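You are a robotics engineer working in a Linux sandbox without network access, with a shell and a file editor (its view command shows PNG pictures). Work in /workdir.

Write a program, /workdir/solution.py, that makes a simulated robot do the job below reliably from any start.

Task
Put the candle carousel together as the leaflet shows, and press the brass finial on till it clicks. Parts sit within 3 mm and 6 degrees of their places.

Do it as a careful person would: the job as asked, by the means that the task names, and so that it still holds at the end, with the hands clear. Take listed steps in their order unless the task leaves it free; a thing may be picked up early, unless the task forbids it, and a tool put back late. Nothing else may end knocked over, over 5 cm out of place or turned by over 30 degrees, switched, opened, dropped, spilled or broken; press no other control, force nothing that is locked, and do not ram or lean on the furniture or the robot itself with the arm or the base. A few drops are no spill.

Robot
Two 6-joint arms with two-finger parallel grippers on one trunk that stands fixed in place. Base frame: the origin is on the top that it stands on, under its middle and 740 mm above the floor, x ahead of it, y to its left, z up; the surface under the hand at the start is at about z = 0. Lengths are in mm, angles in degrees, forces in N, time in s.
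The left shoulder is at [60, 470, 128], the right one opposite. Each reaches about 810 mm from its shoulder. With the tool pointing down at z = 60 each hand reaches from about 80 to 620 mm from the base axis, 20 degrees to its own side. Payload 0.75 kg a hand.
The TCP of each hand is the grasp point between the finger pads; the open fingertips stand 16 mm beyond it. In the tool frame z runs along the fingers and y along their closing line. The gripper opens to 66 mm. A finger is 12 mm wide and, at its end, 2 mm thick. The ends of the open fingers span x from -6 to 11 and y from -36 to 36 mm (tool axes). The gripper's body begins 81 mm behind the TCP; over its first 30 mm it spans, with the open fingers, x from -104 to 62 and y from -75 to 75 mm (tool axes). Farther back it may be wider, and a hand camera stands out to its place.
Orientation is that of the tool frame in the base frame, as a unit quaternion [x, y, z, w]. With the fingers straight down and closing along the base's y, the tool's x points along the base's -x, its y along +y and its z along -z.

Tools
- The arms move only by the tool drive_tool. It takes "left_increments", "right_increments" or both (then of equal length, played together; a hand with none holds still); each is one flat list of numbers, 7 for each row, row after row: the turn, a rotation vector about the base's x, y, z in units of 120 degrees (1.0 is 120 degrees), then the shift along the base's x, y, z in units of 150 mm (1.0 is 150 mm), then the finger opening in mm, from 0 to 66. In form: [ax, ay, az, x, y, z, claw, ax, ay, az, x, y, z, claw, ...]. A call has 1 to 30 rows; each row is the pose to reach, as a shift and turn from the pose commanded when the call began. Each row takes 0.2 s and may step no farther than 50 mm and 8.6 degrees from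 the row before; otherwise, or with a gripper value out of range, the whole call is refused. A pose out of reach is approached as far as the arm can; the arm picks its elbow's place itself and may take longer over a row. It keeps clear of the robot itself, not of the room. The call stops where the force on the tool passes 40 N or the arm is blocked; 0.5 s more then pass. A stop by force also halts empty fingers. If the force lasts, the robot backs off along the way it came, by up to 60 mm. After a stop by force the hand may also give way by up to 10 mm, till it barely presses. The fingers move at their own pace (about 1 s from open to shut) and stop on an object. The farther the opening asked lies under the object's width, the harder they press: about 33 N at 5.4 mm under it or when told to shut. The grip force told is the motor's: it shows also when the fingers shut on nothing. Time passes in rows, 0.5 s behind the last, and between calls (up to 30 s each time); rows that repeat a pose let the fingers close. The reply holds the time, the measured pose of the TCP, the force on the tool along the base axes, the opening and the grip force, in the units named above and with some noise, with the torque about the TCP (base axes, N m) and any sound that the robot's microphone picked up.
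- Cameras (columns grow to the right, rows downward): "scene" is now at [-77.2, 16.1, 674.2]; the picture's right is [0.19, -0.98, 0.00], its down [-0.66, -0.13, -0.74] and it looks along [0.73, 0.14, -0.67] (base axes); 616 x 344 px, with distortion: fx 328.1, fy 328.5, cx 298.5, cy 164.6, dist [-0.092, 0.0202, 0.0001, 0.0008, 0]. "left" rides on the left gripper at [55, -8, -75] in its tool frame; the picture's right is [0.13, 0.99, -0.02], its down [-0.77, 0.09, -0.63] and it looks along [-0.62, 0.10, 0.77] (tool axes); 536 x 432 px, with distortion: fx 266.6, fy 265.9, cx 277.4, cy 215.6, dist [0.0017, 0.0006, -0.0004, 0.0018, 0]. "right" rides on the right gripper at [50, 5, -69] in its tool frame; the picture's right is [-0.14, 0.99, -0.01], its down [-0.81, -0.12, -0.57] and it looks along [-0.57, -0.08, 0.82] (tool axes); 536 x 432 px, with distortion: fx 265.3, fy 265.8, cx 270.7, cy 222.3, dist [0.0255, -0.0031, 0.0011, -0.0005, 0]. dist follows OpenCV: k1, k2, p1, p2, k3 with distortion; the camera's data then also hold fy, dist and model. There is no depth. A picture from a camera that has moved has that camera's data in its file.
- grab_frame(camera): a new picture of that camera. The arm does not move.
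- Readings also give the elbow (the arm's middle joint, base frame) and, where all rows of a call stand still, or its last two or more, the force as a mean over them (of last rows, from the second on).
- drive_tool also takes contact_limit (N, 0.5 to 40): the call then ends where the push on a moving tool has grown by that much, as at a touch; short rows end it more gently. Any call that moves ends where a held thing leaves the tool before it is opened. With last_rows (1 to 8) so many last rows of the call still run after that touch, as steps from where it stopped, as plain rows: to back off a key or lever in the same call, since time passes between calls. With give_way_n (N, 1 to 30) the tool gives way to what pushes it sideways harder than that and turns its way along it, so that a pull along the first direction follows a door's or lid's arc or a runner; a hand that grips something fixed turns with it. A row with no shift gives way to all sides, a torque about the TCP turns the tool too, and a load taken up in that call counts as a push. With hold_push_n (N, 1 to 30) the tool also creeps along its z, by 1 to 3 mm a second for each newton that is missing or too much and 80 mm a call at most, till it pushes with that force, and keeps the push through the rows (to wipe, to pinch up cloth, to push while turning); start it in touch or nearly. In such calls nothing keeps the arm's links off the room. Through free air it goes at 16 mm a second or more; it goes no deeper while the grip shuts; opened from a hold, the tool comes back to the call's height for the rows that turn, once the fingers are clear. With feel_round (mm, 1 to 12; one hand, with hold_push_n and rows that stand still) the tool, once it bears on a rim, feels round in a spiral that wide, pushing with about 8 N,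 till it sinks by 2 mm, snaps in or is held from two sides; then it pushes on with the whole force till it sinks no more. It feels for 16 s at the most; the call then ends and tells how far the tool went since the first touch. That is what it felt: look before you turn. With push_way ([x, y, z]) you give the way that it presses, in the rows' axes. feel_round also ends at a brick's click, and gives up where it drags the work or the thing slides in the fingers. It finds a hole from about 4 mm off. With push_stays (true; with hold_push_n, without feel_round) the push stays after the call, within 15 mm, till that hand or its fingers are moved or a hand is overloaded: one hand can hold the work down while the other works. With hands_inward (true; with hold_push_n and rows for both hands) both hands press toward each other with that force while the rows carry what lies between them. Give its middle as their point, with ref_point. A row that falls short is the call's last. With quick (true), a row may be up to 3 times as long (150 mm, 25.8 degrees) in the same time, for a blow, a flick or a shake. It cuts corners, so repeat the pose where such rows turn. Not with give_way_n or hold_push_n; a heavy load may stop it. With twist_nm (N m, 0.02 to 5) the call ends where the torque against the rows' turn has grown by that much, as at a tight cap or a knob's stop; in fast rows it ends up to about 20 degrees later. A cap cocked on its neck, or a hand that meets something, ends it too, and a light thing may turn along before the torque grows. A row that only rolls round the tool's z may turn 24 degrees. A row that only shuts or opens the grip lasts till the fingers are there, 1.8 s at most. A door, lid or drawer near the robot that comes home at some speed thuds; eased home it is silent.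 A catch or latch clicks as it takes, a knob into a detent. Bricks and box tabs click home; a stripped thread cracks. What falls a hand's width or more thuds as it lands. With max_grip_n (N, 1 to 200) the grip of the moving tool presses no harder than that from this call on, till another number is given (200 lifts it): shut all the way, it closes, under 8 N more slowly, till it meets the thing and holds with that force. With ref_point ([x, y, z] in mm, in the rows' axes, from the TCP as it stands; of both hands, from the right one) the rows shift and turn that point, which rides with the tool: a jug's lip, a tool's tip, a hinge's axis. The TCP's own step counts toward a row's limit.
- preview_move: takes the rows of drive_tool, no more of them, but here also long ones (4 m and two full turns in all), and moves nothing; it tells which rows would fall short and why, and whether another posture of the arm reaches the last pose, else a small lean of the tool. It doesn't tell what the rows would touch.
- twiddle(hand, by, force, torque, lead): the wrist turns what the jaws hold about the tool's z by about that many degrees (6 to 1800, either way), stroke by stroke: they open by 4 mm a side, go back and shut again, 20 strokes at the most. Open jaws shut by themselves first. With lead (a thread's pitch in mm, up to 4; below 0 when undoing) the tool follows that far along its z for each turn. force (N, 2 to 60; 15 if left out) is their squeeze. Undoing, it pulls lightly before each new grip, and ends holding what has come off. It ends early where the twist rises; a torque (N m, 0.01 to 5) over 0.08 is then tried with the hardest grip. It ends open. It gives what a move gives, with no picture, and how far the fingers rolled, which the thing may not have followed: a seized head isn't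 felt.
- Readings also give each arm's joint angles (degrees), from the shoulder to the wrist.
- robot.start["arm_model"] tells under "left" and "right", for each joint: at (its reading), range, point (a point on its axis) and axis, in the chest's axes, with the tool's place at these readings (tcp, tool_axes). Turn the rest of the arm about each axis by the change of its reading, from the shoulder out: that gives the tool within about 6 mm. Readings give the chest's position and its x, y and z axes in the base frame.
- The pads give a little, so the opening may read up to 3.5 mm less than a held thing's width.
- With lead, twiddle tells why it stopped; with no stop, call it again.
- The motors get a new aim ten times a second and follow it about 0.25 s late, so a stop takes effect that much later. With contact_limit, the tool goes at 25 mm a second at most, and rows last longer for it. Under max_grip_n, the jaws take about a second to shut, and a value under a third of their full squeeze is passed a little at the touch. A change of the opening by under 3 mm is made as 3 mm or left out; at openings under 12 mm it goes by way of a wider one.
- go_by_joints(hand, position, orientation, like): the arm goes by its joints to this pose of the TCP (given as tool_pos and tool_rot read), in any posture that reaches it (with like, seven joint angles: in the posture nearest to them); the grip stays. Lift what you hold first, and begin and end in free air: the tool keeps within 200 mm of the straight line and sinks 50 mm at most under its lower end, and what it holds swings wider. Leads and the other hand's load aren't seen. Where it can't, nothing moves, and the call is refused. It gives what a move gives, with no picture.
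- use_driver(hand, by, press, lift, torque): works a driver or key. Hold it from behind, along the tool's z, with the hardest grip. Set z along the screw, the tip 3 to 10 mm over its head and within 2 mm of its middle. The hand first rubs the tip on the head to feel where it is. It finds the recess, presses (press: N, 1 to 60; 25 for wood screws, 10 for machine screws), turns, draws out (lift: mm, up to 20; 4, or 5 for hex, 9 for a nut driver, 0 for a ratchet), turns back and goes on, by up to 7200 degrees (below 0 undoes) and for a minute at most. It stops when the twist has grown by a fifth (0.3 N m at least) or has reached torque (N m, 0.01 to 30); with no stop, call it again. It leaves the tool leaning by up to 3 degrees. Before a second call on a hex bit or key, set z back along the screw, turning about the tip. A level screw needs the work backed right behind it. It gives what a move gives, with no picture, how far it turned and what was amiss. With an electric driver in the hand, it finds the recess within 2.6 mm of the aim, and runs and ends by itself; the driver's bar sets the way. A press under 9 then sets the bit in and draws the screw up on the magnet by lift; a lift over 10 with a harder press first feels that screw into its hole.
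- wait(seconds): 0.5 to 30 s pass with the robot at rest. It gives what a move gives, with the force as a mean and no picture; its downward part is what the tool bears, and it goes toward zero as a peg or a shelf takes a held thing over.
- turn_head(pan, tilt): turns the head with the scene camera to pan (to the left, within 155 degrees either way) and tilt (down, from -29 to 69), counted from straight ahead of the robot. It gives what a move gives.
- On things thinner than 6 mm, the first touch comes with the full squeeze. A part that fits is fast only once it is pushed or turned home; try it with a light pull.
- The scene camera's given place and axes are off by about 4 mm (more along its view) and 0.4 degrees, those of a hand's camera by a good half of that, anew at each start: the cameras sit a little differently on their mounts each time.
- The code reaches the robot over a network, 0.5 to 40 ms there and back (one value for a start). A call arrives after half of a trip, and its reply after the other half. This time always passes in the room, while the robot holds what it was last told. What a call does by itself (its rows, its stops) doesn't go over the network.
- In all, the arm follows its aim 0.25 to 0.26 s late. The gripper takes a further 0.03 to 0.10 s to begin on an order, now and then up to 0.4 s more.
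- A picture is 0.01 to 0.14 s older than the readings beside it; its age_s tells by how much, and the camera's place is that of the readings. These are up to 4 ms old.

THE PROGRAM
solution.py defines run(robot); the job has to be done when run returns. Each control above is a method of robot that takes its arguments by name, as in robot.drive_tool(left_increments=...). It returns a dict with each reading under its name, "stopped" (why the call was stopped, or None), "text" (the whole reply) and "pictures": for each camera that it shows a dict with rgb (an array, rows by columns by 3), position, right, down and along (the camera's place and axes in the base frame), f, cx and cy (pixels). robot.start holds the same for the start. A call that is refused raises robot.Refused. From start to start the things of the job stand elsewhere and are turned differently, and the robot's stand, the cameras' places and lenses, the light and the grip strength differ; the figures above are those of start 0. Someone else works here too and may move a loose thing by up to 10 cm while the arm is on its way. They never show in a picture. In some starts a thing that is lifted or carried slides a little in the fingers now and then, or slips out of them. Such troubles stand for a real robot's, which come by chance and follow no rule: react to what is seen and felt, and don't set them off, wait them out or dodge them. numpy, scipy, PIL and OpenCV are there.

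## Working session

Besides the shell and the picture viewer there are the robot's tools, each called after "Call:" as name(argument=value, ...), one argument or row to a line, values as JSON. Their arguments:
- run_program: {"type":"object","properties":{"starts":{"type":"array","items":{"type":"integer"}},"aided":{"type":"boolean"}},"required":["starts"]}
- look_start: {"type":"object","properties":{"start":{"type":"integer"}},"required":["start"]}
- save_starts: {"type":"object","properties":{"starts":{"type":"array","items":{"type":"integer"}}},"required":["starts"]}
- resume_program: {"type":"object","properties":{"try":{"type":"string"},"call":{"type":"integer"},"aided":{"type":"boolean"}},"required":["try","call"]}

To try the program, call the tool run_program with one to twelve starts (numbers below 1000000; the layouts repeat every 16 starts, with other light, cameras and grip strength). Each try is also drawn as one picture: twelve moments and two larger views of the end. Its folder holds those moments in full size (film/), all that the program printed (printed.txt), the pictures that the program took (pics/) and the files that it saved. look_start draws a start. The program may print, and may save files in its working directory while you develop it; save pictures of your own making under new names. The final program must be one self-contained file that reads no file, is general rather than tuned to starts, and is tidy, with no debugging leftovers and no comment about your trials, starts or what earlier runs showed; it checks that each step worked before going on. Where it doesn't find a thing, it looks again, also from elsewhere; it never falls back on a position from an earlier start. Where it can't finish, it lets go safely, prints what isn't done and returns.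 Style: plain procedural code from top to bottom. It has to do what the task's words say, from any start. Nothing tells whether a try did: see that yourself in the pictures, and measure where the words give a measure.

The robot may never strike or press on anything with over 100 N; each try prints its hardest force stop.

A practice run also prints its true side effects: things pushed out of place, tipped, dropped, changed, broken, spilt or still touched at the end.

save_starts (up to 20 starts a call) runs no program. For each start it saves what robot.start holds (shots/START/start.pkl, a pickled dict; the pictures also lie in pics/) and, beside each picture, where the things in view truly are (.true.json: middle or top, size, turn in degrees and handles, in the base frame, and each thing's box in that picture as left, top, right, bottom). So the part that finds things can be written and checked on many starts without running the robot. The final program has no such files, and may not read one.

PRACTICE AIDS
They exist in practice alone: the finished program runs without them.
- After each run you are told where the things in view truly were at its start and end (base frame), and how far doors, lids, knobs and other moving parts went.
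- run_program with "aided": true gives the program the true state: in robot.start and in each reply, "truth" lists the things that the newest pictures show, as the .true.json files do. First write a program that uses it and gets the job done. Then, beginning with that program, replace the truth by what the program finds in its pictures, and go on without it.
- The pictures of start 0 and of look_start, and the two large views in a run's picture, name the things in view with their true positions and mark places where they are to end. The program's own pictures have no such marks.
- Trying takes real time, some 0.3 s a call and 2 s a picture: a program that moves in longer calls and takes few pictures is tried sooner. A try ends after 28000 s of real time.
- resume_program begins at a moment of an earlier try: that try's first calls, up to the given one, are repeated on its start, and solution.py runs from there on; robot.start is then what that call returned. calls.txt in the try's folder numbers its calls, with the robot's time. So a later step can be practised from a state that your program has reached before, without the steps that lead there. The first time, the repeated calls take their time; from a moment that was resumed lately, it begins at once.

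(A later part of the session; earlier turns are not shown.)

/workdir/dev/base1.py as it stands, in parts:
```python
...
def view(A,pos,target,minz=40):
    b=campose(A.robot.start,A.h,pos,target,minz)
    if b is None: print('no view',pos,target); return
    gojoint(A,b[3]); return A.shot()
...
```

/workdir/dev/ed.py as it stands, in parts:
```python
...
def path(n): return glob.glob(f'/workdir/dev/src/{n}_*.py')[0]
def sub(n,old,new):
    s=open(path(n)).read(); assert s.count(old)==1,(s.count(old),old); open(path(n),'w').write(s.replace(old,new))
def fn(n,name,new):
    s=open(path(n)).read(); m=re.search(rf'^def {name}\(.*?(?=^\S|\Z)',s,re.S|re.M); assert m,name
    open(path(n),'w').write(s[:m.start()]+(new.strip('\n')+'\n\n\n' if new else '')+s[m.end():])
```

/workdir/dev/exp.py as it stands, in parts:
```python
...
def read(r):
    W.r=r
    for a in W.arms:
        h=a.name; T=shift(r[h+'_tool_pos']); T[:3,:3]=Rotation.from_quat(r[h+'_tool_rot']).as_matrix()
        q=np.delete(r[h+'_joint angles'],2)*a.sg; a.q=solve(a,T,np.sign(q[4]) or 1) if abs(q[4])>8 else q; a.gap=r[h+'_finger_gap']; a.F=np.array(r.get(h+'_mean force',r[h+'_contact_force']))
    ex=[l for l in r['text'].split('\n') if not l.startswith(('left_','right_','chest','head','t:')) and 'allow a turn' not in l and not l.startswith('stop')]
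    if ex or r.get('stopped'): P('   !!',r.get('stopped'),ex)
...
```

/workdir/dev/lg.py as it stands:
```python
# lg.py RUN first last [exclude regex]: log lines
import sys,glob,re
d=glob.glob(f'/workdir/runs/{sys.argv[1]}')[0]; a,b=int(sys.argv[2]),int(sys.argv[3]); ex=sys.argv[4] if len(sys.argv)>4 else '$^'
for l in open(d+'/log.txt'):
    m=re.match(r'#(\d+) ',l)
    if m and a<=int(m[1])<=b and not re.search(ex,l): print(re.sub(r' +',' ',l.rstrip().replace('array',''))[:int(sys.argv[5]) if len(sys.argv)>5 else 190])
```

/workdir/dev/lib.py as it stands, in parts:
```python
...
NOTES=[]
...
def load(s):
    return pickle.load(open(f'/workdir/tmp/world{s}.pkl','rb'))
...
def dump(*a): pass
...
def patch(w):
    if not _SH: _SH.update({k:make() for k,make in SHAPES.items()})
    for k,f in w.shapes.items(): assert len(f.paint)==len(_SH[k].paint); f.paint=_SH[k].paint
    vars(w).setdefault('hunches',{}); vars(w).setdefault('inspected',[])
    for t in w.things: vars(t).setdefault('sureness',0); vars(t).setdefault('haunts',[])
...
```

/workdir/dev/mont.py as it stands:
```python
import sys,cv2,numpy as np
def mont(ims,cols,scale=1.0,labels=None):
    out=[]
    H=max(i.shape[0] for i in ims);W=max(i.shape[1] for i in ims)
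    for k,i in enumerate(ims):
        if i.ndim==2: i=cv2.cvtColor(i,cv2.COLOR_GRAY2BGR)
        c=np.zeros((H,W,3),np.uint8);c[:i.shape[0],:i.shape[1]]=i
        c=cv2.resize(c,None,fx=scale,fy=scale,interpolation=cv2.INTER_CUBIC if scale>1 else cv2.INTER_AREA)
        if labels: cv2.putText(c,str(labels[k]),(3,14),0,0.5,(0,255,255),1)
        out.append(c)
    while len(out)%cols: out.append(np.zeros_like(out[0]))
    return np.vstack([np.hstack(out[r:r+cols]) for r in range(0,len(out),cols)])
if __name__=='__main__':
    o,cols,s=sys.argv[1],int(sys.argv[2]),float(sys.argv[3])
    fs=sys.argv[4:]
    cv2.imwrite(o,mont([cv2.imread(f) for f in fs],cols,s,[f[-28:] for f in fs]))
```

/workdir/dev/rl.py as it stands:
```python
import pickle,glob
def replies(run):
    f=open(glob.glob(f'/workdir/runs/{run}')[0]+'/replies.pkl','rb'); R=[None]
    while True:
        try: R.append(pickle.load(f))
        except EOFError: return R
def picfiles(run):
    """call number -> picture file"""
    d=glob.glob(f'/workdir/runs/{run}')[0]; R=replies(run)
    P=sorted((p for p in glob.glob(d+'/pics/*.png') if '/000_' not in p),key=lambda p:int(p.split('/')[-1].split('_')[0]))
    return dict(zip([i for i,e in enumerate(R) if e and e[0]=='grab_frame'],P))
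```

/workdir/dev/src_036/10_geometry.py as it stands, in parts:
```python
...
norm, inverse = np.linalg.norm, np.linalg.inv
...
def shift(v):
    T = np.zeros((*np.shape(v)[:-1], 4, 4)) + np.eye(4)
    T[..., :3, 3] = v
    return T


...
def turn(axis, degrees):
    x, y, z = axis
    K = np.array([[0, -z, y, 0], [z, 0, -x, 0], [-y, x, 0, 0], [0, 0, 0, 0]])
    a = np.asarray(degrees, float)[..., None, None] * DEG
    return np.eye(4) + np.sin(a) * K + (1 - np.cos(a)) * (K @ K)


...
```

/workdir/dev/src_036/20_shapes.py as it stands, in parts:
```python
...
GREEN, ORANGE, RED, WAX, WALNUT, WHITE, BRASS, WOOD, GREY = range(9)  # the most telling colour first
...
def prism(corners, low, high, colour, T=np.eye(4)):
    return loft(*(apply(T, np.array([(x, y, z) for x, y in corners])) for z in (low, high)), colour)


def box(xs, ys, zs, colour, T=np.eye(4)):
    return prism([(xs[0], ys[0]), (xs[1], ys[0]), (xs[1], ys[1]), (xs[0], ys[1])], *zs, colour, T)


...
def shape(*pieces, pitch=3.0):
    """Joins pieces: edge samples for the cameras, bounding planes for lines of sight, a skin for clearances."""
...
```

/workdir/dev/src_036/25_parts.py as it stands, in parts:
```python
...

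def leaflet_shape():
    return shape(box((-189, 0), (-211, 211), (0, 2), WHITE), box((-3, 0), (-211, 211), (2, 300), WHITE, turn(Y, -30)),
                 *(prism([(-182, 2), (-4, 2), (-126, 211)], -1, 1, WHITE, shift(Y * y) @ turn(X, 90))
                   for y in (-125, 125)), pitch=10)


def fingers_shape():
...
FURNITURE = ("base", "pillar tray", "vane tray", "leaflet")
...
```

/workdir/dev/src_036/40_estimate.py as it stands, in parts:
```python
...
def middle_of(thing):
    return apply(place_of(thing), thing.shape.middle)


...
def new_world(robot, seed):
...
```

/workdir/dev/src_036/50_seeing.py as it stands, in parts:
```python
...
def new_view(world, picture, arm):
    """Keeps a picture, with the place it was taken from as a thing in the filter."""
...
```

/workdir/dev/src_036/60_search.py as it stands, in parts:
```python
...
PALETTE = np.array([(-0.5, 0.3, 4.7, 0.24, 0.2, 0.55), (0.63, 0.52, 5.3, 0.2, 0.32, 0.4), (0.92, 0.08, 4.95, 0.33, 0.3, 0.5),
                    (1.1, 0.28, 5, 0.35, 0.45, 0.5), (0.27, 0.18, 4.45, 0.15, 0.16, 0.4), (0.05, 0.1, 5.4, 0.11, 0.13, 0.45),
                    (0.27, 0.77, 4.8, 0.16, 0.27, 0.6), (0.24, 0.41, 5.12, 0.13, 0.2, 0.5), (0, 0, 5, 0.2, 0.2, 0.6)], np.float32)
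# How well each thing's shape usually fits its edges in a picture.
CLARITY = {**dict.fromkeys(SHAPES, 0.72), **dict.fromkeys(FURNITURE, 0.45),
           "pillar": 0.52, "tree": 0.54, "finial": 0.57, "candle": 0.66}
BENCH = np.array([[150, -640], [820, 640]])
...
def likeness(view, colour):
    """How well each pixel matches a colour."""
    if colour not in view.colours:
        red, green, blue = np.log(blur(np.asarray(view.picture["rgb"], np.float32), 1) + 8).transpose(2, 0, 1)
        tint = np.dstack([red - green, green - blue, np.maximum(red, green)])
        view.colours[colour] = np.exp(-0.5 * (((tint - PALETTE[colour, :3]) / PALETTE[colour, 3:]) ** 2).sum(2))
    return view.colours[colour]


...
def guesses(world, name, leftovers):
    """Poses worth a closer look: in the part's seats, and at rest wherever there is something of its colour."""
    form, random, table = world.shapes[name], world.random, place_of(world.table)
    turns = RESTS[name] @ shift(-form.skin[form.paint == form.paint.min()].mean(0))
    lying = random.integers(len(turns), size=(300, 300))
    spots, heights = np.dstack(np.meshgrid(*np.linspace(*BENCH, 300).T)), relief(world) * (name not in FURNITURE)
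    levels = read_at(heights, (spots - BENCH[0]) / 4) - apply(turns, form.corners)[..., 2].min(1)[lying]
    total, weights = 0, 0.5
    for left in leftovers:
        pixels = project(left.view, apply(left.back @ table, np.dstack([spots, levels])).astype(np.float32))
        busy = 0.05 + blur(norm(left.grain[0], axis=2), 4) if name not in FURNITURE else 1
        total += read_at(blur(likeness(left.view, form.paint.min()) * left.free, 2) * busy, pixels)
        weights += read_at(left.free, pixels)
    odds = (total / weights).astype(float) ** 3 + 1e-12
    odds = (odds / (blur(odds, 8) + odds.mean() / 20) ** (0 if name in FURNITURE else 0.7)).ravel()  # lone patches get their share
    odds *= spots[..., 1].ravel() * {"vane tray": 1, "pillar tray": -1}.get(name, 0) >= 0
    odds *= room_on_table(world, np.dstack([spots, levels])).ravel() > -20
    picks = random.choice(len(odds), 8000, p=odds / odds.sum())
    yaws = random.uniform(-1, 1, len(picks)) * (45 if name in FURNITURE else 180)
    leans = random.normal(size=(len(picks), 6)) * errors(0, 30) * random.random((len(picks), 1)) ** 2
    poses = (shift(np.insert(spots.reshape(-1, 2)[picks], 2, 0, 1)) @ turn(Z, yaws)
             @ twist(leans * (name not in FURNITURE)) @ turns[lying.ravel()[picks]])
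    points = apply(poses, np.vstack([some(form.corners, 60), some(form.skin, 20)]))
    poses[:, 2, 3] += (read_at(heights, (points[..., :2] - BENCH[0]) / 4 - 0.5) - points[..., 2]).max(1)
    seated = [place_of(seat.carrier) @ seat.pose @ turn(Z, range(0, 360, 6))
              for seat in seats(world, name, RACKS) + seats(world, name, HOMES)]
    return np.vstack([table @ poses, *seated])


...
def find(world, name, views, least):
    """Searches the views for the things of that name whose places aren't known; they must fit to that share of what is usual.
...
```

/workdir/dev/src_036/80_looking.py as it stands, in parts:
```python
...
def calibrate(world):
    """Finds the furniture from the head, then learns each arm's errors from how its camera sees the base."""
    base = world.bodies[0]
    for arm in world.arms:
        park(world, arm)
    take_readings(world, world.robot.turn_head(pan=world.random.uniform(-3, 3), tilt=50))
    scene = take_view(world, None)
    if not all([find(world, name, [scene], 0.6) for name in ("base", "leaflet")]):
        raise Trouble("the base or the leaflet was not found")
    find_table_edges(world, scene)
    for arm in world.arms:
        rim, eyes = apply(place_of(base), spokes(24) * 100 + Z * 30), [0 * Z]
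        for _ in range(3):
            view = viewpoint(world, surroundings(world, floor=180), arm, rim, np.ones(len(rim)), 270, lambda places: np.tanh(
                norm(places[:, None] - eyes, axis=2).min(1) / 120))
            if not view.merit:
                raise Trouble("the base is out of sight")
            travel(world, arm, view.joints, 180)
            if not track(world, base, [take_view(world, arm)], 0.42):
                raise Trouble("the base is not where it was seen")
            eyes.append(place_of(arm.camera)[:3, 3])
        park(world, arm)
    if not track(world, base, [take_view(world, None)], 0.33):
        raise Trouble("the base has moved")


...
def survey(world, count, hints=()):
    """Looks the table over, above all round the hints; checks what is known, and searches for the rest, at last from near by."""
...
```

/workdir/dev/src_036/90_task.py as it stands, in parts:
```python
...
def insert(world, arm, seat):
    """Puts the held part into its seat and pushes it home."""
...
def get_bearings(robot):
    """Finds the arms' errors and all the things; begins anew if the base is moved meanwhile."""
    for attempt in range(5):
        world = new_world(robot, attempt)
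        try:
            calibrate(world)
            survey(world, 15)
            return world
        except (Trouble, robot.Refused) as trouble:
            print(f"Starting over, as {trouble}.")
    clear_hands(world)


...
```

View /workdir/runs/037_start228/pics/008_scene.png

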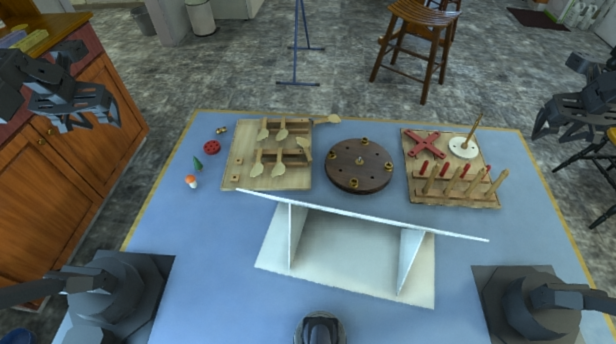

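```bash
cd /workdir; cat dev/ed.py; sed -n 1,25p dev/src/25_parts.py; sed -n 100,128p dev/src/25_parts.py; cat tmp/t7.py; ls runs/*/world_00[5-9]*_survey.pkl | wc -l; grep -h "#7 find base" runs/0[23]*/log.txt | awk '{print $(NF-2),$NF}' | sort -n | sed -n '1,3p;$p'
```

```text
# tiny editing helpers: sub(file, old, new) ; fn(file, name, newtext) replaces a top-level function
import glob,re
def path(n): return glob.glob(f'/workdir/dev/src/{n}_*.py')[0]
def sub(n,old,new):
    s=open(path(n)).read(); assert s.count(old)==1,(s.count(old),old); open(path(n),'w').write(s.replace(old,new))
def fn(n,name,new):
    s=open(path(n)).read(); m=re.search(rf'^def {name}\(.*?(?=^\S|\Z)',s,re.S|re.M); assert m,name
    open(path(n),'w').write(s[:m.start()]+(new.strip('\n')+'\n\n\n' if new else '')+s[m.end():])
# ---------------------------------------------------------------- the things of the job, at their nominal size

def base_shape():
    cup = [(12.9, 24), (12.9, 26.2), (9.5, 28.2), (9.5, 37.1), (10.5, 39.2)]
    return shape(lathe([(102, 0), (105, 3), (105, 11), (101.9, 11.2), (101.9, 24)], WALNUT),
                 lathe([(11.9, 24), (11.9, 26.2)], BRASS), lathe([(4, 26.2), (4, 40), (2.7, 44.1)], GREY),
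                 *(lathe(cup, BRASS, at) for at in spokes(4) * 86.1),
                 *(hole(8.27, at + Z * 39.2) for at in spokes(4) * 86.1),
                 *(hole(5.38, at + Z * 24) for at in spokes(4, 0.5) * 66.55))


def spindle_shape():
    return shape(lathe([(47, 0), (47, 11.6)], WHITE), lathe([(10.8, 11.6), (10.8, 21.7), (4.8, 29.7)], WOOD),
                 lathe([(4.8, 29.7), (4.8, 124), (3.35, 124), (3.35, 150.5), (1.5, 152)], BRASS),
                 hole(4.3, X * 30.5 + Z * 11.6), hole(4.3, Z * 11.6 - X * 30.5), hole(4.2, 0 * Z, -Z))


def toadstool_shape():
    return shape(lathe([(3.45, 0), (4.05, 1), (4.05, 9.4), (9.2, 9.4), (9.2, 15), (7.3, 37)], WHITE),
                 lathe([(13.9, 37), (13.9, 40.2), (12.6, 43.7), (8.9, 49.2), (1.3, 53)], ORANGE))


def tree_shape():
    return shape(lathe([(3.3, 0), (4, 1), (4, 9.5), (8, 9.5), (8, 12.6), (4.1, 13.8), (4.1, 19.5)], WOOD),
                 lathe([(13, 19.5), (13, 22.4), (8.2, 35.6), (10.5, 35.6), (5.2, 49.7), (7.5, 49.7), (0.7, 70)], GREEN))
          "fingers": fingers_shape}
FIXED_SIZE = ("leaflet", "fingers")
FURNITURE = ("base", "pillar tray", "vane tray", "leaflet")
STEPS = (("spindle", 1), ("tree", 1), ("toadstool", 1), ("pillar", 4), ("candle", 4), ("cross", 1), ("hub", 1),
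         ("vane", 6), ("finial", 1))

# The ways in which things can rest; parts are laid down in the first.
RESTS = {name: turn(Y, tilts) for name, tilts in (
    ("spindle", (0, 107)), ("toadstool", (81, 0, 152)), ("tree", (100, 0)), ("pillar", (90, 0)), ("candle", (90, 0)),
    ("hub", (0, 90)), ("finial", (87, 0)), *((name, (0,)) for name in ("cross", *FURNITURE)))}
RESTS["vane"] = turn(Y, (10, 0, -15, 0, 0, -6)) @ turn(X, (-29, 0, -20, 165, 134, -72))

# Where each part belongs: what carries it, its poses there, and how far it slides in.
CUPS = spokes(4) * 86.1 + Z * 26.2
FIGURE_HOLES = ("spindle", shift([(30.5, 0, 2.2), (-30.5, 0, 2.2)]), 9.4)
HOMES = {"spindle": ("base", shift([Z * 26.2]), 17.9), "toadstool": FIGURE_HOLES, "tree": FIGURE_HOLES,
         "pillar": ("base", shift(spokes(4, 0.5) * 66.55 + Z * 12), 12),
         "candle": ("base", shift(CUPS), 13),
         "cross": ("base", shift([Z * 129]) @ turn(Z, 45), 49.2), "hub": ("spindle", shift([Z * 124]), 28),
         "vane": ("hub", turn(Z, range(0, 360, 60)) @ shift([17.7, 0, 15.7]), 14.1),
         "finial": ("spindle", shift([Z * 140]), 12)}
LOCKED_BY = {"spindle": "cross", "pillar": "cross", "cross": "hub", "hub": "finial"}
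FIGURE_BLOCKS = ("vane tray", shift([(-95, 135, 8.6), (-30, 135, 8.6)]), 9.4)
RACKS = {"toadstool": FIGURE_BLOCKS, "tree": FIGURE_BLOCKS,
         "pillar": ("pillar tray", shift([(0, 60 * k, 9) for k in range(4)]), 12),
         "candle": ("pillar tray", shift([(65, 60 * k, 8) for k in range(4)]), 13),
         "vane": ("vane tray", shift([(x, 62 * k, 26) for x in (0, 145) for k in (-1, 0, 1)]) @ turn(Z, 180), 14.1)}


# search regression: redo the first survey's search, compare with what the (successful) run found
import sys; sys.path.insert(0,'dev')
import lib
from lib import *
from multiprocessing import Pool
def job(f):
    s=int(re.search(r'start(\d+)',f)[1]); w,views=undump(f[5:-4]); t0=time.time(); call=int(f[-15:-11]); ref=[]
    for l in open(os.path.dirname(f)+'/log.txt'):
        m=re.match(r'#(\d+) find ([a-z ]+) \[(.*?)\]',l)
        if m: ref.append((int(m[1]),m[2],np.array(m[3].split(),float)))
    lo=lib.look_over; n=[0]
    class Stop(Exception): pass
    def look(*a):
        n[0]+=1
        if n[0]>1: raise Stop
        return views
    lib.look_over=look
    try: survey(w,10)
    except Stop: pass
    finally: lib.look_over=lo
    old=sum(c==call and nm not in FURNITURE for c,nm,_ in ref)
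    o=f'{f[5:8]}/{s}({s%16}) {time.time()-t0:.0f}s old {old} new {sum(p.known for p in w.parts)}'
    for b in w.bodies[1:]:
        if b.name=='leaflet': continue
        if not b.known:
            o+=f' | MISS {b.name} '+str([min([norm(h-p) for _,nm,p in ref if nm==b.name]+[999]).round() if any(nm==b.name for _,nm,_ in ref) else h.round() for h in w.hunches[b.name]])
        elif min([norm(middle_of(b)-p) for _,nm,p in ref if nm==b.name]+[999])>15: o+=f' | ODD {b.name} {middle_of(b).round()}'
    return o
if __name__=='__main__':
    fs=[sorted(g)[0] for p in sys.argv[1:] for d in sorted(glob.glob('runs/'+p)) if (g:=glob.glob(d+'/world_*survey.pkl'))]
    for o in Pool(2).imap(job,fs): print(o,flush=True)
154
0.44 0.94
0.52 1.11
0.53 1.21
0.68 1.50
```

```bash
cd /workdir && cat dev/src/40_estimate.py dev/src/50_seeing.py
```

```text
# ---------------------------------------------------------------- where everything is
# One Kalman filter holds the kit's size and six errors for each thing: the parts, the table, the arms' joints,
# the cameras and the places from which the last pictures were taken. A thing's pose is given in its parent's frame.

SLOTS, KEPT_VIEWS = 52, 16
HEAD = np.array([-77.0, 0, 674])


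def new_thing(world, name, parent=None, pose=np.eye(4), mm=0.0, degrees=0.0):
    first = 1 + 6 * len(world.things)
    thing = Record(name=name, slot=slice(first, first + 6), shape=world.shapes.get(name), known=False,
                   seat=None, setbacks=0, misses=0, sureness=0, haunts=[])
    world.things.append(thing)
    put(world, thing, parent, pose, mm, degrees)
    return thing


def errors(mm, degrees):
    return np.r_[np.ones(3) * mm, np.ones(3) * degrees * DEG]


def put(world, thing, parent, pose, mm=0.0, degrees=0.0):
    """Forgets what was known of a thing's pose and starts anew."""
    thing.parent, thing.pose = parent, pose
    world.spread[thing.slot] = world.spread[:, thing.slot] = 0
    world.spread[thing.slot, thing.slot] = np.diag(errors(mm, degrees) ** 2)


def place_of(thing):
    return thing.pose if thing.parent is None else place_of(thing.parent) @ thing.pose


def middle_of(thing):
    return apply(place_of(thing), thing.shape.middle)


def posture(arm):
    return arm.reading + arm.offsets


def leverage(world, thing):
    """How each error in the filter moves a thing in the room."""
    J = np.zeros((6, len(world.spread)))
    while thing is not None:
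        if thing.name in SHOULDERS:
            J[:, thing.slot] = levers(thing, posture(thing), 0 * Z)
        else:
            J[:, thing.slot] = adjoint(place_of(thing))
        thing = thing.parent
    return J


def attach(world, thing, parent):
    """Lets a thing ride with another parent from where it is."""
    T = place_of(thing)
    F = adjoint(inverse(T)) @ (leverage(world, thing) - leverage(world, parent))
    world.spread[thing.slot] = F @ world.spread
    world.spread[:, thing.slot] = world.spread @ F.T
    thing.parent, thing.pose = parent, T if parent is None else inverse(place_of(parent)) @ T


def loosen(world, thing, mm, degrees, frame=None):
    """Allows that a thing has shifted and turned, in the given frame or else about its middle along the room's axes."""
    A = adjoint(inverse(place_of(thing)) @ (shift(middle_of(thing)) if frame is None else frame))
    world.spread[thing.slot, thing.slot] += A * errors(mm, degrees) ** 2 @ A.T


def correct(world, change):
    """Takes the estimated errors out of the size and the poses."""
    world.size *= 1 + change[0]
    for name, form in world.shapes.items():
        if name not in FIXED_SIZE:
            for field in ("point", "offsets", "centres", "radii", "corners", "skin", "middle", "radius"):
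                setattr(form, field, getattr(form, field) * (1 + change[0]))
    for thing, step in zip(world.things, twist(change[1:].reshape(-1, 6))):
        if thing.name in SHOULDERS:
            thing.offsets = thing.offsets + change[thing.slot] / DEG
            thing.pose = frames(thing, posture(thing))[-1]
        else:
            thing.pose = thing.pose @ step


def tool_reading(reply, name):
    return twist([*reply[name + "_tool_pos"], *Rotation.from_quat(reply[name + "_tool_rot"]).as_rotvec()])


def camera_reading(picture):
    axes = np.array([picture["right"], picture["down"], picture["along"]]).T
    return twist([*picture["position"], *Rotation.from_matrix(axes).as_rotvec()])


def take_readings(world, reply):
    """Listens, and follows the arms. A hand's small error of its own fades and comes anew as the arm travels."""
    world.reply = reply  # DEV
    world.clicked |= bool(re.search("heard.*(snap|click)", reply["text"]))
    for arm in world.arms:
        joints = np.delete(reply[arm.name + "_joint angles"], 2) * arm.signs
        finer = solve(arm, tool_reading(reply, arm.name), 1 if joints[4] > 0 else -1)
        if abs(finer - joints).max() < 1:
            joints = finer
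        kept, slot = np.exp(-norm(joints - arm.reading) / 60), arm.hand.slot
        arm.reading, arm.gap, arm.lift = joints, reply[arm.name + "_finger_gap"], reply[arm.name + "_contact_force"][2]
        arm.pose = frames(arm, posture(arm))[-1]
        arm.hand.pose = twist(untwist(arm.hand.pose) * kept)
        world.spread[slot] *= kept
        world.spread[:, slot] *= kept
        world.spread[slot, slot] += np.diag(errors(0.3, 0.1) ** 2) * (1 - kept ** 2)


def new_world(robot, seed):
    world = Record(robot=robot, shapes={name: make() for name, make in SHAPES.items()}, size=1.0, things=[], arms=[],
                   spread=np.zeros((1 + 6 * SLOTS,) * 2), views=[], table_edges=[], hunches={}, inspected=[],
                   clicked=False, random=np.random.default_rng(seed))
    world.spread[0, 0] = 0.045 ** 2
    world.table = new_thing(world, "table", mm=(0, 0, 8), degrees=(0.05, 0.05, 0))
    world.head = new_thing(world, "head", None, shift(HEAD), 4, 0.4)
    reply = robot.wait(seconds=0.5)
    for name, signs in (("left", (-1, 1, 1, -1, 1, -1)), ("right", (1,) * 6)):
        foot = new_thing(world, "foot", mm=(5, 3, 2.5), degrees=(0.3, 0.3, 0))
        arm = new_thing(world, name, foot, mm=np.array([0.8, 0.35, 0.35]) * DEG, degrees=2.3)
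        arm.signs, arm.reading, arm.offsets, arm.load = np.array(signs), np.zeros(6), np.zeros(6), None
        arm.lags, arm.claw = np.zeros((2, 6)), 66.0
        arm.hand = new_thing(world, "hand", arm)
        arm.lens = Record(picture=robot.grab_frame(camera=name)["pictures"][name])
        mount = inverse(tool_reading(reply, name)) @ camera_reading(arm.lens.picture)
        arm.camera = new_thing(world, "camera", arm.hand, mount, 2.5, 0.3)
        arm.fingers = new_thing(world, "fingers", arm.hand)
        world.arms.append(arm)
    world.parts = [new_thing(world, name, world.table) for name, count in STEPS for _ in range(count)]
    world.bodies = [new_thing(world, name, world.table) for name in FURNITURE] + world.parts
    take_readings(world, reply)
    for arm in world.arms:
        arm.aim = arm.reading
    return world


def forget(world, body):
    """Marks a thing as lost; its last known place is kept as a hint for the search."""
    body.haunts.append(middle_of(body) * [1, 1, 0])
    attach(world, body, world.table)
    body.known, body.seat = False, None


def named(world, name):
    return [body for body in world.bodies if body.name == name]


def fitted(world, *names):
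    """The parts of these names, or of any, that are in their places."""
    return [part for part in world.parts if part.seat and (part.name in names or not names)]


def loose(world, name):
    return [part for part in named(world, name) if part.known and not part.seat and part.parent.name != "hand"]


def seat_pose(seat):
    return place_of(seat.carrier) @ seat.pose


def seats(world, name, table):
    """The places for a kind of part, from HOMES or RACKS, at the kit's size."""
    if name not in table:
        return []
    carrier, poses, depth = table[name]
    return [Record(carrier=body, pose=shift(pose[:3, 3] * (world.size - 1)) @ pose, depth=depth * world.size)
            for body in named(world, carrier) if body.known for pose in poses]


# ---------------------------------------------------------------- fitting shapes to the edges in pictures

OPPONENT = np.array([[1 / 3, 1 / 3, 1 / 3], [0.8, -0.8, 0], [0.45, 0.45, -0.9]], np.float32)
GLEAM = unit(OPPONENT @ [1, 0.52, 0.07])  # the light that brass throws back
NO_MATCH = Record(quality=0.0, count=0, hits=np.zeros(0), points=np.zeros((0, 3)))


def blur(image, sigma):
    return cv2.GaussianBlur(image, (0, 0), sigma)


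def read_at(image, pixels, how=cv2.INTER_LINEAR):
    return cv2.remap(image, pixels.astype(np.float32), None, how)


def new_view(world, picture, arm):
    """Keeps a picture, with the place it was taken from as a thing in the filter."""
    view = world.views.pop(0) if len(world.views) == KEPT_VIEWS else new_thing(world, "view")
    world.views.append(view)
    if arm is None:
        put(world, view, world.head, shift(-HEAD) @ camera_reading(picture), 1, 0.1)
    else:
        put(world, view, arm.camera, np.eye(4), 0.1, 0.03)
    attach(world, view, world.table)
    view.picture, view.arm, view.colours = picture, arm, {}
    view.robot = carried(inverse(place_of(view)), np.vstack([arm_balls(a, posture(a), visible_hand(a.gap)) for a in world.arms]))
    return developed(view)


def developed(view):
    """Adds to a view its light and its edges."""
    rgb = np.asarray(view.picture["rgb"], np.float32) / 255
    view.light = blur(rgb ** 2.2, 0.6) @ OPPONENT.T
    tone = blur(rgb, 0.8) @ OPPONENT.T
    dx, dy = (cv2.Sobel(tone, -1, *way, scale=1 / 8) / (tone[..., :1] + 0.1) for way in ((1, 0), (0, 1)))
    xx, yy, xy = ((a * b).sum(2) for a, b in ((dx, dx), (dy, dy), (dx, dy)))
    view.grain = {0: np.dstack([xx - yy, 2 * xy]) / (xx + yy + 0.02 ** 2)[..., None]}
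    return view


def grain(view, sigma):
    """How clearly an edge passes near each pixel, with its normal as a doubled angle."""
    if sigma not in view.grain:
        view.grain[sigma] = blur(view.grain[0], sigma) * np.float32(np.hypot(1, sigma / 2))
    return view.grain[sigma]


def doubled(tangents):
    x, y = np.moveaxis(unit(tangents), -1, 0)
    return np.stack([y * y - x * x, -2 * x * y], -1)


def project(view, points):
    """Pixels of points that are given in the camera's frame."""
    lens, depth = view.picture, np.maximum(points[..., 2], 1e-3)
    k1, k2, p1, p2 = map(float, lens["dist"][:4])
    x, y = np.clip(points[..., 0] / depth, -1.8, 1.8), np.clip(points[..., 1] / depth, -1.4, 1.4)
    r = np.minimum(x * x + y * y, 2.7)  # the lens formula holds only out to the picture's corners
    gain = 1 + r * (k1 + k2 * r) + 2 * (p1 * y + p2 * x)
    return np.stack([lens["f"] * (x * gain + p2 * r) + lens["cx"], lens["fy"] * (y * gain + p1 * r) + lens["cy"]], -1)


def in_picture(view, pixels):
    return ((pixels > 5) & (pixels < np.array(view.picture["rgb"].shape[1::-1]) - 6)).all(-1)


def hidden(form, eye, points, margin=0.0):
    """Which of the points a shape hides from the eye; all in the shape's frame."""
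    rays, centres = points - eye, form.centres - eye
    along, reach = unit(rays) @ centres.T, form.radii + abs(margin)
    i, j = np.nonzero(((centres ** 2).sum(1) - along ** 2 < reach ** 2) & (along - reach < norm(rays, axis=1)[:, None]))
    closing = np.einsum("kpc,kc->kp", form.normals[j], rays[i])
    share = (form.offsets + margin - form.normals @ eye)[j] / np.where(abs(closing) < 1e-9, 1e-9, closing)
    through = np.where(closing < 0, share, 0).max(1, initial=0) < np.where(closing >= 0, share, 1).min(1, initial=1)
    return np.bincount(i[through], minlength=len(points)) > 0


def behind_balls(bulk, points):
    """Which of the points lie behind the balls, as seen from the origin."""
    along = np.clip(unit(points) @ bulk[:, :3].T, 15, norm(points, axis=1)[:, None])
    return (norm(along[..., None] * unit(points)[:, None] - bulk[:, :3], axis=2) < bulk[:, 3] + 0.7).any(1)


def behind_things(world, eye, points, but=()):
    """Which of the points in the room are hidden by known things."""
    lost = np.zeros(len(points), bool)
    for body in world.bodies:
        if body.known and not any(body is other for other in but):
            back = inverse(place_of(body))
            lost |= hidden(body.shape, apply(back, eye), apply(back, points), 0.7)
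    return lost


def outline(form, eye):
    """The edge samples that face the eye or form the silhouette, and which samples do the latter."""
    sight = unit(eye - form.point)
    a, b = (sight * form.first).sum(1), (sight * form.second).sum(1)
    rim = ((a > 0) != (b > 0)) & (form.kind <= CREASE)
    return np.nonzero(rim | ((np.minimum(a, b) > 0.1) & (form.kind > OUTLINE)))[0], rim


def showing(world, view, thing, most=400):
    """The thing's edge samples that should show in a view, about three pixels apart."""
    form, T, camera = thing.shape, place_of(thing), place_of(view)
    M = inverse(camera) @ T
    eye = inverse(M)[:3, 3]
    picks = outline(form, eye)[0]
    pixels = project(view, apply(M, form.point[picks]))
    lengths = norm(project(view, apply(M, form.point[picks] + form.along[picks])) - pixels, axis=1)
    steps = np.minimum(lengths / 3, 1) * in_picture(view, pixels)
    picks = picks[np.diff(np.floor(np.cumsum(steps * min(1, most / (steps.sum() + 1))) + 1e-6), prepend=0) > 0]
    points = form.point[picks] + 0.15 * (form.first[picks] + form.second[picks])
    if thing.name == "fingers":
        return picks
    return picks[~(hidden(form, eye, points) | behind_balls(view.robot, apply(M, points))
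                   | behind_things(world, camera[:3, 3], apply(T, points), [thing]))]


def imaged(view, form, M, picks):
    """Pixels and tangents of edge samples, and how the pixels follow a shift, a turn and growth of the shape."""
    points = form.point[picks]
    pixels = project(view, apply(M, points))
    D = np.stack([project(view, apply(M, points + way * 0.01)) - pixels for way in np.eye(3)], -1) * 100
    J = np.concatenate([D, np.cross(points[:, None], D), D @ points[..., None]], 2)
    return pixels, (D @ form.along[picks, :, None])[..., 0], J


def match_edges(view, form, M, picks, reach):
    """For each sample: how far off the picture's edge lies, how clear it is, and what moves the sample toward it."""
    pixels, tangents, J = imaged(view, form, M, picks)
    along = unit(tangents)
    across = along[:, ::-1] * [1, -1]
    across *= np.sign(np.einsum("ni,nij,nj->n", across, J[..., :3], form.outward[picks]) + 1e-9)[:, None]
    ticks = np.arange(-reach - 1, reach + 1.01, 0.5)
    spots = pixels[:, None] + across[:, None] * ticks[:, None]
    profile = sum(read_at(view.light, spots + along[:, None] * k, cv2.INTER_CUBIC) for k in (-1.2, 0, 1.2))
    slope = profile[:, 2:] - profile[:, :-2]
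    if (form.paint == BRASS).all():  # its highlights would outshine its rim
        slope = slope - 0.7 * (slope @ GLEAM)[..., None] * GLEAM
    step = norm(slope, axis=2) * np.where((form.kind[picks, None] == HOLE) & (slope[..., 0] < 0), 0.4, 1)
    clarity = np.maximum(0, (read_at(grain(view, 0), spots[:, 2:-2]) * doubled(along)[:, None]).sum(2))
    clarity *= (step[:, 1:-1] >= step[:, :-2]) & (step[:, 1:-1] > step[:, 2:])
    best, rows = (clarity * np.exp(-0.75 * (ticks[2:-2] / reach) ** 2)).argmax(1), np.arange(len(picks))
    a, b, c = (step[rows, best + k] for k in range(3))
    off = ticks[best + 2] + 0.25 * np.clip((a - c) / np.minimum(a - 2 * b + c, -1e-6), -1, 1)
    return off, clarity[rows, best], np.c_[np.einsum("ni,nij->nj", across, J), np.ones(len(picks))]


def nudged(M, d):
    return M @ twist(d[:6]) @ np.diag([1 + d[6]] * 3 + [1])


def rough_fit(world, form, sights, root):
    """Searches the whole range of doubt for the errors that lay the shape on edges."""
    flows = []
    for sight, rows in zip(sights, root):
        picks = some(sight.picks, min(150, len(sight.picks)))
        pixels, tangents, J = imaged(sight.view, form, sight.M, picks)
        flows.append((sight.view, pixels, doubled(tangents), J @ rows[:7]))
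    flow = np.vstack([f[3].reshape(-1, root.shape[2]) for f in flows])
    power, ways = np.linalg.eigh(flow.T @ flow * 2 / len(flow))
    swing, ways = np.sqrt(power[power > 0.1]), ways[:, power > 0.1]
    if swing.max(initial=0) < 1.5:
        return []
    tries = np.vstack([0 * swing, world.random.normal(size=(int(min(4000, 150 * swing.max())), len(swing)))])
    for sigma in (s for s in (6, 6, 3, 3, 3, 1.5, 1.5, 1.5) if s <= max(1.5, swing.max() / 2)):
        errs = tries @ ways.T
        score = sum((read_at(grain(view, sigma), pixels + (J @ errs.T).transpose(2, 0, 1)) * normals).sum((1, 2))
                    for view, pixels, normals, J in flows) * 2 / len(flow) - 0.004 * (errs ** 2).sum(1)
        best = tries[np.argsort(-score)[:20]]
        scatter = world.random.normal(size=(400, len(swing))) * np.minimum(0.5, 0.5 * sigma / swing)
        tries = np.vstack([best, np.repeat(best, 20, 0) + scatter])
    return [ways @ best[0]]


def fine_fit(form, sights, root, z):
    """Draws the shape onto the nearest edges, from the given errors on."""
    for reach in (4, 3, 2, 2):
        found = [match_edges(s.view, form, nudged(s.M, rows @ z), s.picks, reach) for s, rows in zip(sights, root)]
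        J = np.vstack([f[2] @ rows for f, rows in zip(found, root)])
        wanted, clarity = np.hstack([f[0] for f in found]) + J @ z, np.hstack([f[1] for f in found])
        for _ in range(4):
            weight = 2 * clarity / (1 + ((wanted - J @ z) * 4 / reach) ** 2)
            firmness = J.T @ (J * weight[:, None]) + np.eye(len(z))
            z = np.linalg.solve(firmness, J.T @ (weight * wanted))
    hits = clarity * (abs(wanted - J @ z) < 0.9)
    return Record(quality=hits.mean(), count=len(hits), errors=z, firmness=firmness, hits=hits,
                  points=np.vstack([form.point[sight.picks] for sight in sights]))


def fit(world, thing, views):
    """Lays a thing's shape on the edges in the views. Tells how well it fits; changes nothing."""
    form, T = thing.shape, place_of(thing)
    sights = [Record(view=view, picks=showing(world, view, thing), M=inverse(place_of(view)) @ T) for view in views]
    sights = [sight for sight in sights if len(sight.picks) >= 8]
    if not sights:
        return NO_MATCH
    H = np.zeros((len(sights), 8, len(world.spread)))
    H[:, :6] = [adjoint(inverse(T)) @ (leverage(world, thing) - leverage(world, sight.view)) for sight in sights]
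    H[:, 6, 0] = thing.name not in FIXED_SIZE
    H = H.reshape(-1, len(world.spread))
    misfit = [*errors(0.8, 0.3), 0.02, 0.3] if thing.name in FURNITURE[1:] else [*errors(0.12, 0.1), 0.003, 0.2]
    S = H @ world.spread @ H.T + np.diag(np.tile(misfit, len(sights)) ** 2)
    root = np.linalg.cholesky(S)
    parts = root.reshape(len(sights), 8, -1)
    starts = [np.zeros(len(S))] + rough_fit(world, form, sights, parts)
    best = max((fine_fit(form, sights, parts, z) for z in starts), key=lambda f: f.quality - 0.002 * f.errors @ f.errors)
    best.gain = np.linalg.solve(root, H @ world.spread).T
    return best


def adopt(world, match):
    """Takes a fit into the filter."""
    world.spread -= match.gain @ (np.eye(len(match.errors)) - inverse(match.firmness)) @ match.gain.T
    world.spread = (world.spread + world.spread.T) / 2
    correct(world, match.gain @ match.errors)
```

```bash
cd /workdir && cat > tmp/t61.py <<'E'
# extract first head view of each run -> tmp/heads.pk
import sys; sys.path.insert(0,'dev')
from lib import *
import __main__; __main__.Record=Record
from rl import replies
H={}
for d in sorted(glob.glob('runs/0[23]*_start*')):
    g=sorted(glob.glob(d+'/world_*survey.pkl')); s=int(d.split('start')[1])
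    if not g or s in H or not os.path.exists(d+'/replies.pkl'): continue
    try: w,views=pickle.load(open(g[0],'rb'))
    except Exception as e: continue
    if not views or views[0].arm is not None: continue
    f=open(d+'/replies.pkl','rb'); R=[pickle.load(f) for _ in range(12)]
    r=[x[2] for x in R if x[0]=='turn_head']
    if not r: continue
    H[s]=dict(reply=r[0],scene=views[0].picture,lens={a.name:a.lens.picture for a in w.arms},leaflet=middle_of(w.bodies[3]),base=middle_of(w.bodies[0]))
print(len(H),sorted(H)); pickle.dump(H,open('tmp/heads.pk','wb'))
E
python3 tmp/t61.py
cat > tmp/t62.py <<'E'
# base + leaflet search on all head views, optionally with colour changes: t62.py [cast] [step]
import sys; sys.path.insert(0,'dev')
import lib
from lib import *
from multiprocessing import Pool
H=pickle.load(open('tmp/heads.pk','rb')); cast=float(sys.argv[1]); step=int(sys.argv[2])
def job(s):
    h=H[s]; rng=np.random.default_rng(s)
    w=new_world(Record(wait=lambda **k:h['reply'],grab_frame=lambda camera:{'pictures':h['lens']}),0)
    p=dict(h['scene']); p['rgb']=np.clip(p['rgb']*np.exp(cast*(rng.normal(0,.05,3)+rng.normal(0,.15))),0,255).astype(np.uint8)
    v=new_view(w,p,None); NOTES.clear()
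    ok=[find(w,n,[v],l) for n,l in (('base',.6),('leaflet',LEAST))]
    o=[(n[2],n[4],n[6]) for n in NOTES if n[0]=='find']
    return s,ok,o,norm(middle_of(w.bodies[3])-h['leaflet'])
LEAST=float(sys.argv[3]) if len(sys.argv)>3 else .6
if __name__=='__main__':
    res=Pool(2).map(job,sorted(H)[::-step])
    for s,ok,o,e in res:
        if not all(ok) or e>25: print(s,ok,o,e)
    a=np.array([[o[0][1],o[0][2],o[1][1],o[1][2]] for s,ok,o,e in res if all(ok)]); print(len(res),np.sort(a,0)[[0,1,2,5,len(a)//2]])
E
time python3 tmp/t62.py 1 2
```

```text
87 [112, 113, 114, 115, 116, 117, 118, 119, 120, 121, 122, 123, 124, 125, 126, 127, 128, 129, 130, 131, 132, 133, 134, 135, 136, 137, 138, 139, 140, 141, 142, 143, 144, 145, 146, 147, 148, 149, 150, 151, 152, 153, 154, 155, 156, 157, 160, 161, 162, 163, 164, 165, 166, 167, 168, 169, 170, 171, 172, 173, 174, 175, 176, 180, 183, 185, 186, 187, 188, 189, 190, 191, 192, 196, 199, 201, 204, 205, 206, 207, 208, 212, 215, 220, 228, 231, 247]
228 [True, False] [(array([ 477., -109.,   11.]), np.float64(0.5534542156168327), np.float64(1.1558290215036107))] 564.7388087073207
148 [True, True] [(array([ 466., -107.,   11.]), np.float64(0.6011651469964828), np.float64(1.2632091707916462)), (array([233.,  12.,  87.]), np.float64(0.5861310817875199), np.float64(0.9112827981640678))] 47.76295909102677
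44 [[0.52 0.76 0.59 0.91]
 [0.54 0.78 0.71 1.38]
 [0.55 1.1  0.78 1.54]
 [0.56 1.16 0.79 1.74]
 [0.58 1.25 0.86 1.89]]
real	1m13.171s
user	2m9.101s
sys	0m2.385s
```

```bash
cd /workdir && python3 - <<'E'
import sys; sys.path.insert(0,'dev')
from ed import *
fn(25,'leaflet_shape','''
def leaflet_shape():
    return shape(box((-189, 0), (-211, 211), (0, 2), GREY), box((-3, 0), (-211, 211), (2, 300), GREY, turn(Y, -30)),
                 *(prism([(-182, 2), (-4, 2), (-126, 211)], -1, 1, GREY, shift(Y * y) @ turn(X, 90))
                   for y in (-125, 125)), pitch=10)
''')
sub(60,'''    odds *= spots[..., 1].ravel() * {"vane tray": 1, "pillar tray": -1}.get(name, 0) >= 0
''','''    x, y = spots.reshape(-1, 2).T
    odds *= {"vane tray": y > 0, "pillar tray": y < 0, "leaflet": (x < 380) & (abs(y) < 260)}.get(name, 1)
''')
sub(60,'''**dict.fromkeys(FURNITURE, 0.45),
           "pillar": 0.52,''','''**dict.fromkeys(FURNITURE, 0.45),
           "leaflet": 0.85, "pillar": 0.52,''')
E
time python3 tmp/t62.py 1 1 .65
```

```text
228 [True, True] [(array([ 477., -109.,   11.]), np.float64(0.5534542156168327), np.float64(1.1558290215036107)), (array([217., -69.,  87.]), np.float64(0.8692430866539775), np.float64(1.0441379323000008))] 441.53594489056167
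87 [[0.43 0.73 0.71 0.85]
 [0.43 0.76 0.72 0.88]
 [0.48 0.78 0.76 0.92]
 [0.55 1.1  0.78 0.95]
 [0.58 1.26 0.86 1.04]]
real	2m36.120s
user	4m45.126s
sys	0m11.153s
```

```bash
cd /workdir && python3 - <<'E'
import sys; sys.path.insert(0,'dev')
from ed import *
sub(80,'[scene], 0.6) for name in ("base", "leaflet")','[scene], 0.63) for name in ("base", "leaflet")')
E
sed -i "s/if not all(ok) or e>25: print(s,ok,o,e)/if not all(ok) or e>25 or o[0][2]<.95: print(s,ok,[fmt(x) for x in o],round(e),H[s]['base'].round())/" tmp/t62.py; time python3 tmp/t62.py 1.6 1 .63
```

```text
247 [False, True] ['[174.  96.  86.] 0.78 0.95'] 7 [475.  95.   6.]
228 [True, True] ['[ 477. -107.   11.] 0.56 1.17', '[217. -68.  87.] 0.87 1.04'] 442 [ 472. -103.    8.]
201 [True, True] ['[825. -46.  11.] 0.30 0.61', '[157.  64.  98.] 0.75 0.85'] 27 [390.  96.   6.]
196 [True, True] ['[452. 203.  11.] 0.27 0.62', '[209. -62.  84.] 0.83 1.00'] 5 [ 469. -104.   11.]
188 [True, True] ['[431.   9.  11.] 0.60 0.95', '[218. -12.  85.] 0.74 0.90'] 8 [438.  14.   7.]
176 [True, True] ['[456.  27.  11.] 0.58 0.92', '[215.  21.  83.] 0.75 0.91'] 9 [449.  30.  12.]
173 [True, True] ['[439. -42.  11.] 0.43 0.92', '[230.   3.  88.] 0.88 1.05'] 9 [469. -40.   7.]
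170 [False, False] [] 331 [528. -98.   9.]
157 [True, True] ['[470. -38.  11.] 0.57 0.75', '[244.  -0.  84.] 0.77 0.93'] 10 [474. -41.   5.]
143 [True, True] ['[465.  -1.  11.] 0.55 0.94', '[205.  10.  84.] 0.76 0.94'] 7 [465.  -2.   5.]
141 [True, True] ['[475. -36.  11.] 0.56 0.65', '[247.   2.  84.] 0.88 1.02'] 10 [475. -38.   7.]
140 [False, True] ['[216.  -9.  86.] 0.74 0.89'] 7 [440.  16.   4.]
125 [True, True] ['[ 520. -281.   11.] 0.30 0.69', '[246. -39.  78.] 0.88 1.05'] 15 [471. -41.   7.]
120 [True, True] ['[438. -79.  11.] 0.57 0.85', '[198. -42.  88.] 0.87 1.06'] 10 [466. -85.   3.]
116 [True, True] ['[454. -98.  11.] 0.55 0.94', '[203. -60.  86.] 0.80 0.97'] 6 [ 467. -103.   10.]
113 [True, True] ['[ 799. -194.   11.] 0.30 0.62', '[217.  42.  81.] 0.92 1.10'] 11 [461.  31.   5.]
87 [[0.27 0.61 0.62 0.76]
 [0.3  0.62 0.7  0.85]
 [0.3  0.62 0.73 0.86]
 [0.48 0.75 0.75 0.9 ]
 [0.58 1.24 0.86 1.04]]
real	2m40.604s
user	4m49.866s
sys	0m12.492s
```

```bash
cd /workdir && cat > tmp/t63.py <<'E'
import sys; sys.argv=['',1.6,1,.63]
exec(open('tmp/t62.py').read().split("if __name__")[0])
for tol in (1.4,2):
    P0=PALETTE.copy(); PALETTE[:,3:]*=tol
    for s,ok,o,e in Pool(2).map(job,[247,201,196,173,170,157,141,140,125,113]): print(tol,s,ok,[fmt(x) for x in o],round(e),H[s]['base'].round())
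    PALETTE[:]=P0
E
python3 tmp/t63.py
```

```text
1.4 247 [True, True] ['[451.  90.  11.] 0.54 1.14', '[173.  93.  87.] 0.78 0.95'] 8 [475.  95.   6.]
1.4 201 [True, True] ['[385.  92.  11.] 0.59 1.29', '[175.  56.  85.] 0.81 0.96'] 6 [390.  96.   6.]
1.4 196 [True, True] ['[ 462. -105.   11.] 0.56 1.24', '[209. -68.  86.] 0.88 1.06'] 8 [ 469. -104.   11.]
1.4 173 [True, True] ['[440. -42.  11.] 0.44 0.94', '[231.  -0.  88.] 0.88 1.06'] 9 [469. -40.   7.]
1.4 170 [True, False] ['[537. -95.  11.] 0.56 0.78'] 230 [528. -98.   9.]
1.4 157 [True, True] ['[466. -36.  11.] 0.61 1.26', '[246.   0.  85.] 0.78 0.94'] 10 [474. -41.   5.]
1.4 141 [True, True] ['[476. -39.  11.] 0.56 1.17', '[246.   2.  84.] 0.88 1.06'] 10 [475. -38.   7.]
1.4 140 [True, True] ['[420.  13.  11.] 0.60 0.70', '[218. -35.  86.] 0.74 0.89'] 8 [440.  16.   4.]
1.4 125 [True, True] ['[445. -54.  11.] 0.44 0.92', '[236.  -4.  87.] 0.88 1.06'] 9 [471. -41.   7.]
1.4 113 [True, True] ['[456.  31.  11.] 0.55 1.21', '[205.  40.  86.] 0.92 1.10'] 8 [461.  31.   5.]
2 247 [True, True] ['[452.  91.  11.] 0.55 1.20', '[173.  93.  87.] 0.78 0.95'] 8 [475.  95.   6.]
2 201 [True, True] ['[382.  92.  11.] 0.58 1.32', '[172.  55.  85.] 0.82 0.99'] 6 [390.  96.   6.]
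2 196 [True, True] ['[ 463. -105.   11.] 0.57 1.28', '[207. -70.  86.] 0.88 1.06'] 8 [ 469. -104.   11.]
2 173 [True, True] ['[440. -42.  11.] 0.42 0.97', '[230.  -1.  88.] 0.88 1.05'] 9 [469. -40.   7.]
2 170 [True, False] ['[540. -97.  11.] 0.55 1.15'] 169 [528. -98.   9.]
2 157 [True, True] ['[475. -40.  11.] 0.61 1.31', '[249.  -0.  84.] 0.78 0.94'] 12 [474. -41.   5.]
2 141 [True, True] ['[460. -44.  11.] 0.56 1.20', '[243.   1.  87.] 0.87 1.04'] 9 [475. -38.   7.]
2 140 [True, True] ['[428.  14.  11.] 0.59 1.26', '[218. -12.  85.] 0.73 0.90'] 6 [440.  16.   4.]
2 125 [True, True] ['[451. -51.  11.] 0.44 0.97', '[237.  -4.  86.] 0.88 1.05'] 9 [471. -41.   7.]
2 113 [True, True] ['[456.  31.  11.] 0.55 1.23', '[206.  39.  86.] 0.92 1.10'] 8 [461.  31.   5.]
```

```bash
cd /workdir && python3 - <<'E'
import sys; sys.path.insert(0,'dev')
from ed import *
sub(60,'''np.exp(-0.5 * (((tint - PALETTE[colour, :3]) / PALETTE[colour, 3:]) ** 2).sum(2))''','''np.exp(-0.5 * (((tint - PALETTE[colour, :3]) / PALETTE[colour, 3:] / view.tolerance) ** 2).sum(2))''')
sub(50,'view.picture, view.arm, view.colours = picture, arm, {}','view.picture, view.arm, view.colours, view.tolerance = picture, arm, {}, world.tolerance')
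sub(40,'clicked=False, random','clicked=False, tolerance=1.0, random')
sub(90,'''        world = new_world(robot, attempt)
''','''        world = new_world(robot, attempt)
        world.tolerance += 0.25 * attempt  # the light may have an unusual colour
''')
E
sed -i "s/    vars(w).setdefault('hunches',{}); vars(w).setdefault('inspected',\[\])/    vars(w).setdefault('hunches',{}); vars(w).setdefault('inspected',[]); vars(w).setdefault('tolerance',1.0)\n    for v in w.views: vars(v).setdefault('tolerance',float(os.environ.get('TOL',1)))/" dev/lib.py; grep -n tolerance dev/lib.py; ls runs/037_start205/w 2>/dev/null | head -30 | tr '\n' ' '; python3 dev/lg.py 037_start205 68 110 'track|still|motion|twin|spin|settle' 170
```

```text
84:    vars(w).setdefault('hunches',{}); vars(w).setdefault('inspected',[]); vars(w).setdefault('tolerance',1.0)
85:    for v in w.views: vars(v).setdefault('tolerance',float(os.environ.get('TOL',1)))
#70 glide right [ 0. 39. -15.] err [0.73 0.32 0.4 ] F [2.1, -0.5, 2.2]
#72 glide right [-1. 5. -4.] err [0.51 0.08 1.49] F [7.0, -0.8, 1.1]
#73 line_up 1 [ 0.01 -0.4 1.32]
#74 gap 8.40 9.11
#75 glide right [ 0. 0. 22.] err [ 0.41 0.32 -2.82] F [-0.3, 0.2, -4.6]
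#76 glide right [ 0. 0. 21.] err [-0.18 0.38 -3.73] F [-0.1, 0.3, -4.7]
#76 === step 2 t 123.20 real 449 cpu 101 size 94.87 seated 0 unknown []
#77 swing left [-34. 25. 88. -42. 40. -4.] False
#79 swing right [29. 29. 62. 36. 63. 12.] True
#81 rows True err [ 0.03 0.11 0.71 -0.06 -0.58 -0.5 ]
#81 swing right [48. 26. 78. -8. 41. 12.] True
#82 rows True err [-0.02 -2.4 -0.15 -0.16 -0.52 0.57]
#84 === step 3 t 139.00 real 486 cpu 106 size 94.87 seated 0 unknown []
#84 swing left [ 0. -29. 108. 0. 81. 0.] False
#85 swing right [ 49. -8. 108. -8. 54. 0.] True
#86 rows True err [-0.03 0.44 -0.28 0.01 0.38 0.32]
#86 swing right [ 0. -29. 108. 0. 81. 0.] True
#87 rows True err [ 0. 0.13 0.35 0.05 -0.13 -0.1 ]
#87 swing left [ 0. -29. 108. 0. 81. 0.] False
#89 swing left [-49. 30. 57. -14. 76. -63.] False
#91 swing left [ -20. 43. 56. -76. 62. -125.] False
#93 swing left [-10. 3. 96. -22. 81. -3.] False
#95 swing left [-41. 24. 69. -9. 66. 35.] False
#97 find cross [ 612. -239. 14.] 1.00 0.74 482 1.04
#98 swing left [-34. 23. 101. -82. 35. -14.] False
#100 swing right [44. 9. 78. -6. 74. -0.] True
#101 rows True err [ 0.09 -0.39 0.59 -0.17 -0.62 0.17]
#101 swing right [48. 26. 78. -7. 41. 12.] True
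#102 rows True err [-0.37 -1.15 -0.97 -0.63 0.09 -0.3 ]
#104 === step 4 t 186.90 real 580 cpu 129 size 94.80 seated 0 unknown []
#104 swing left [ 0. -29. 108. 0. 81. 0.] False
#105 swing right [ 24. -22. 103. -5. 64. 0.] True
#106 rows True err [-0.21 0.18 0.27 0.38 -0.05 -0.34]
#106 swing right [ 0. -29. 108. 0. 81. 0.] True
#107 rows True err [ 0.21 0.27 -0.06 -0.04 0.15 0.24]
#108 swing left [-45. 41. 40. -10. 89. 24.] False
#110 swing left [-61. 31. 53. 7. 87. -27.] False
```

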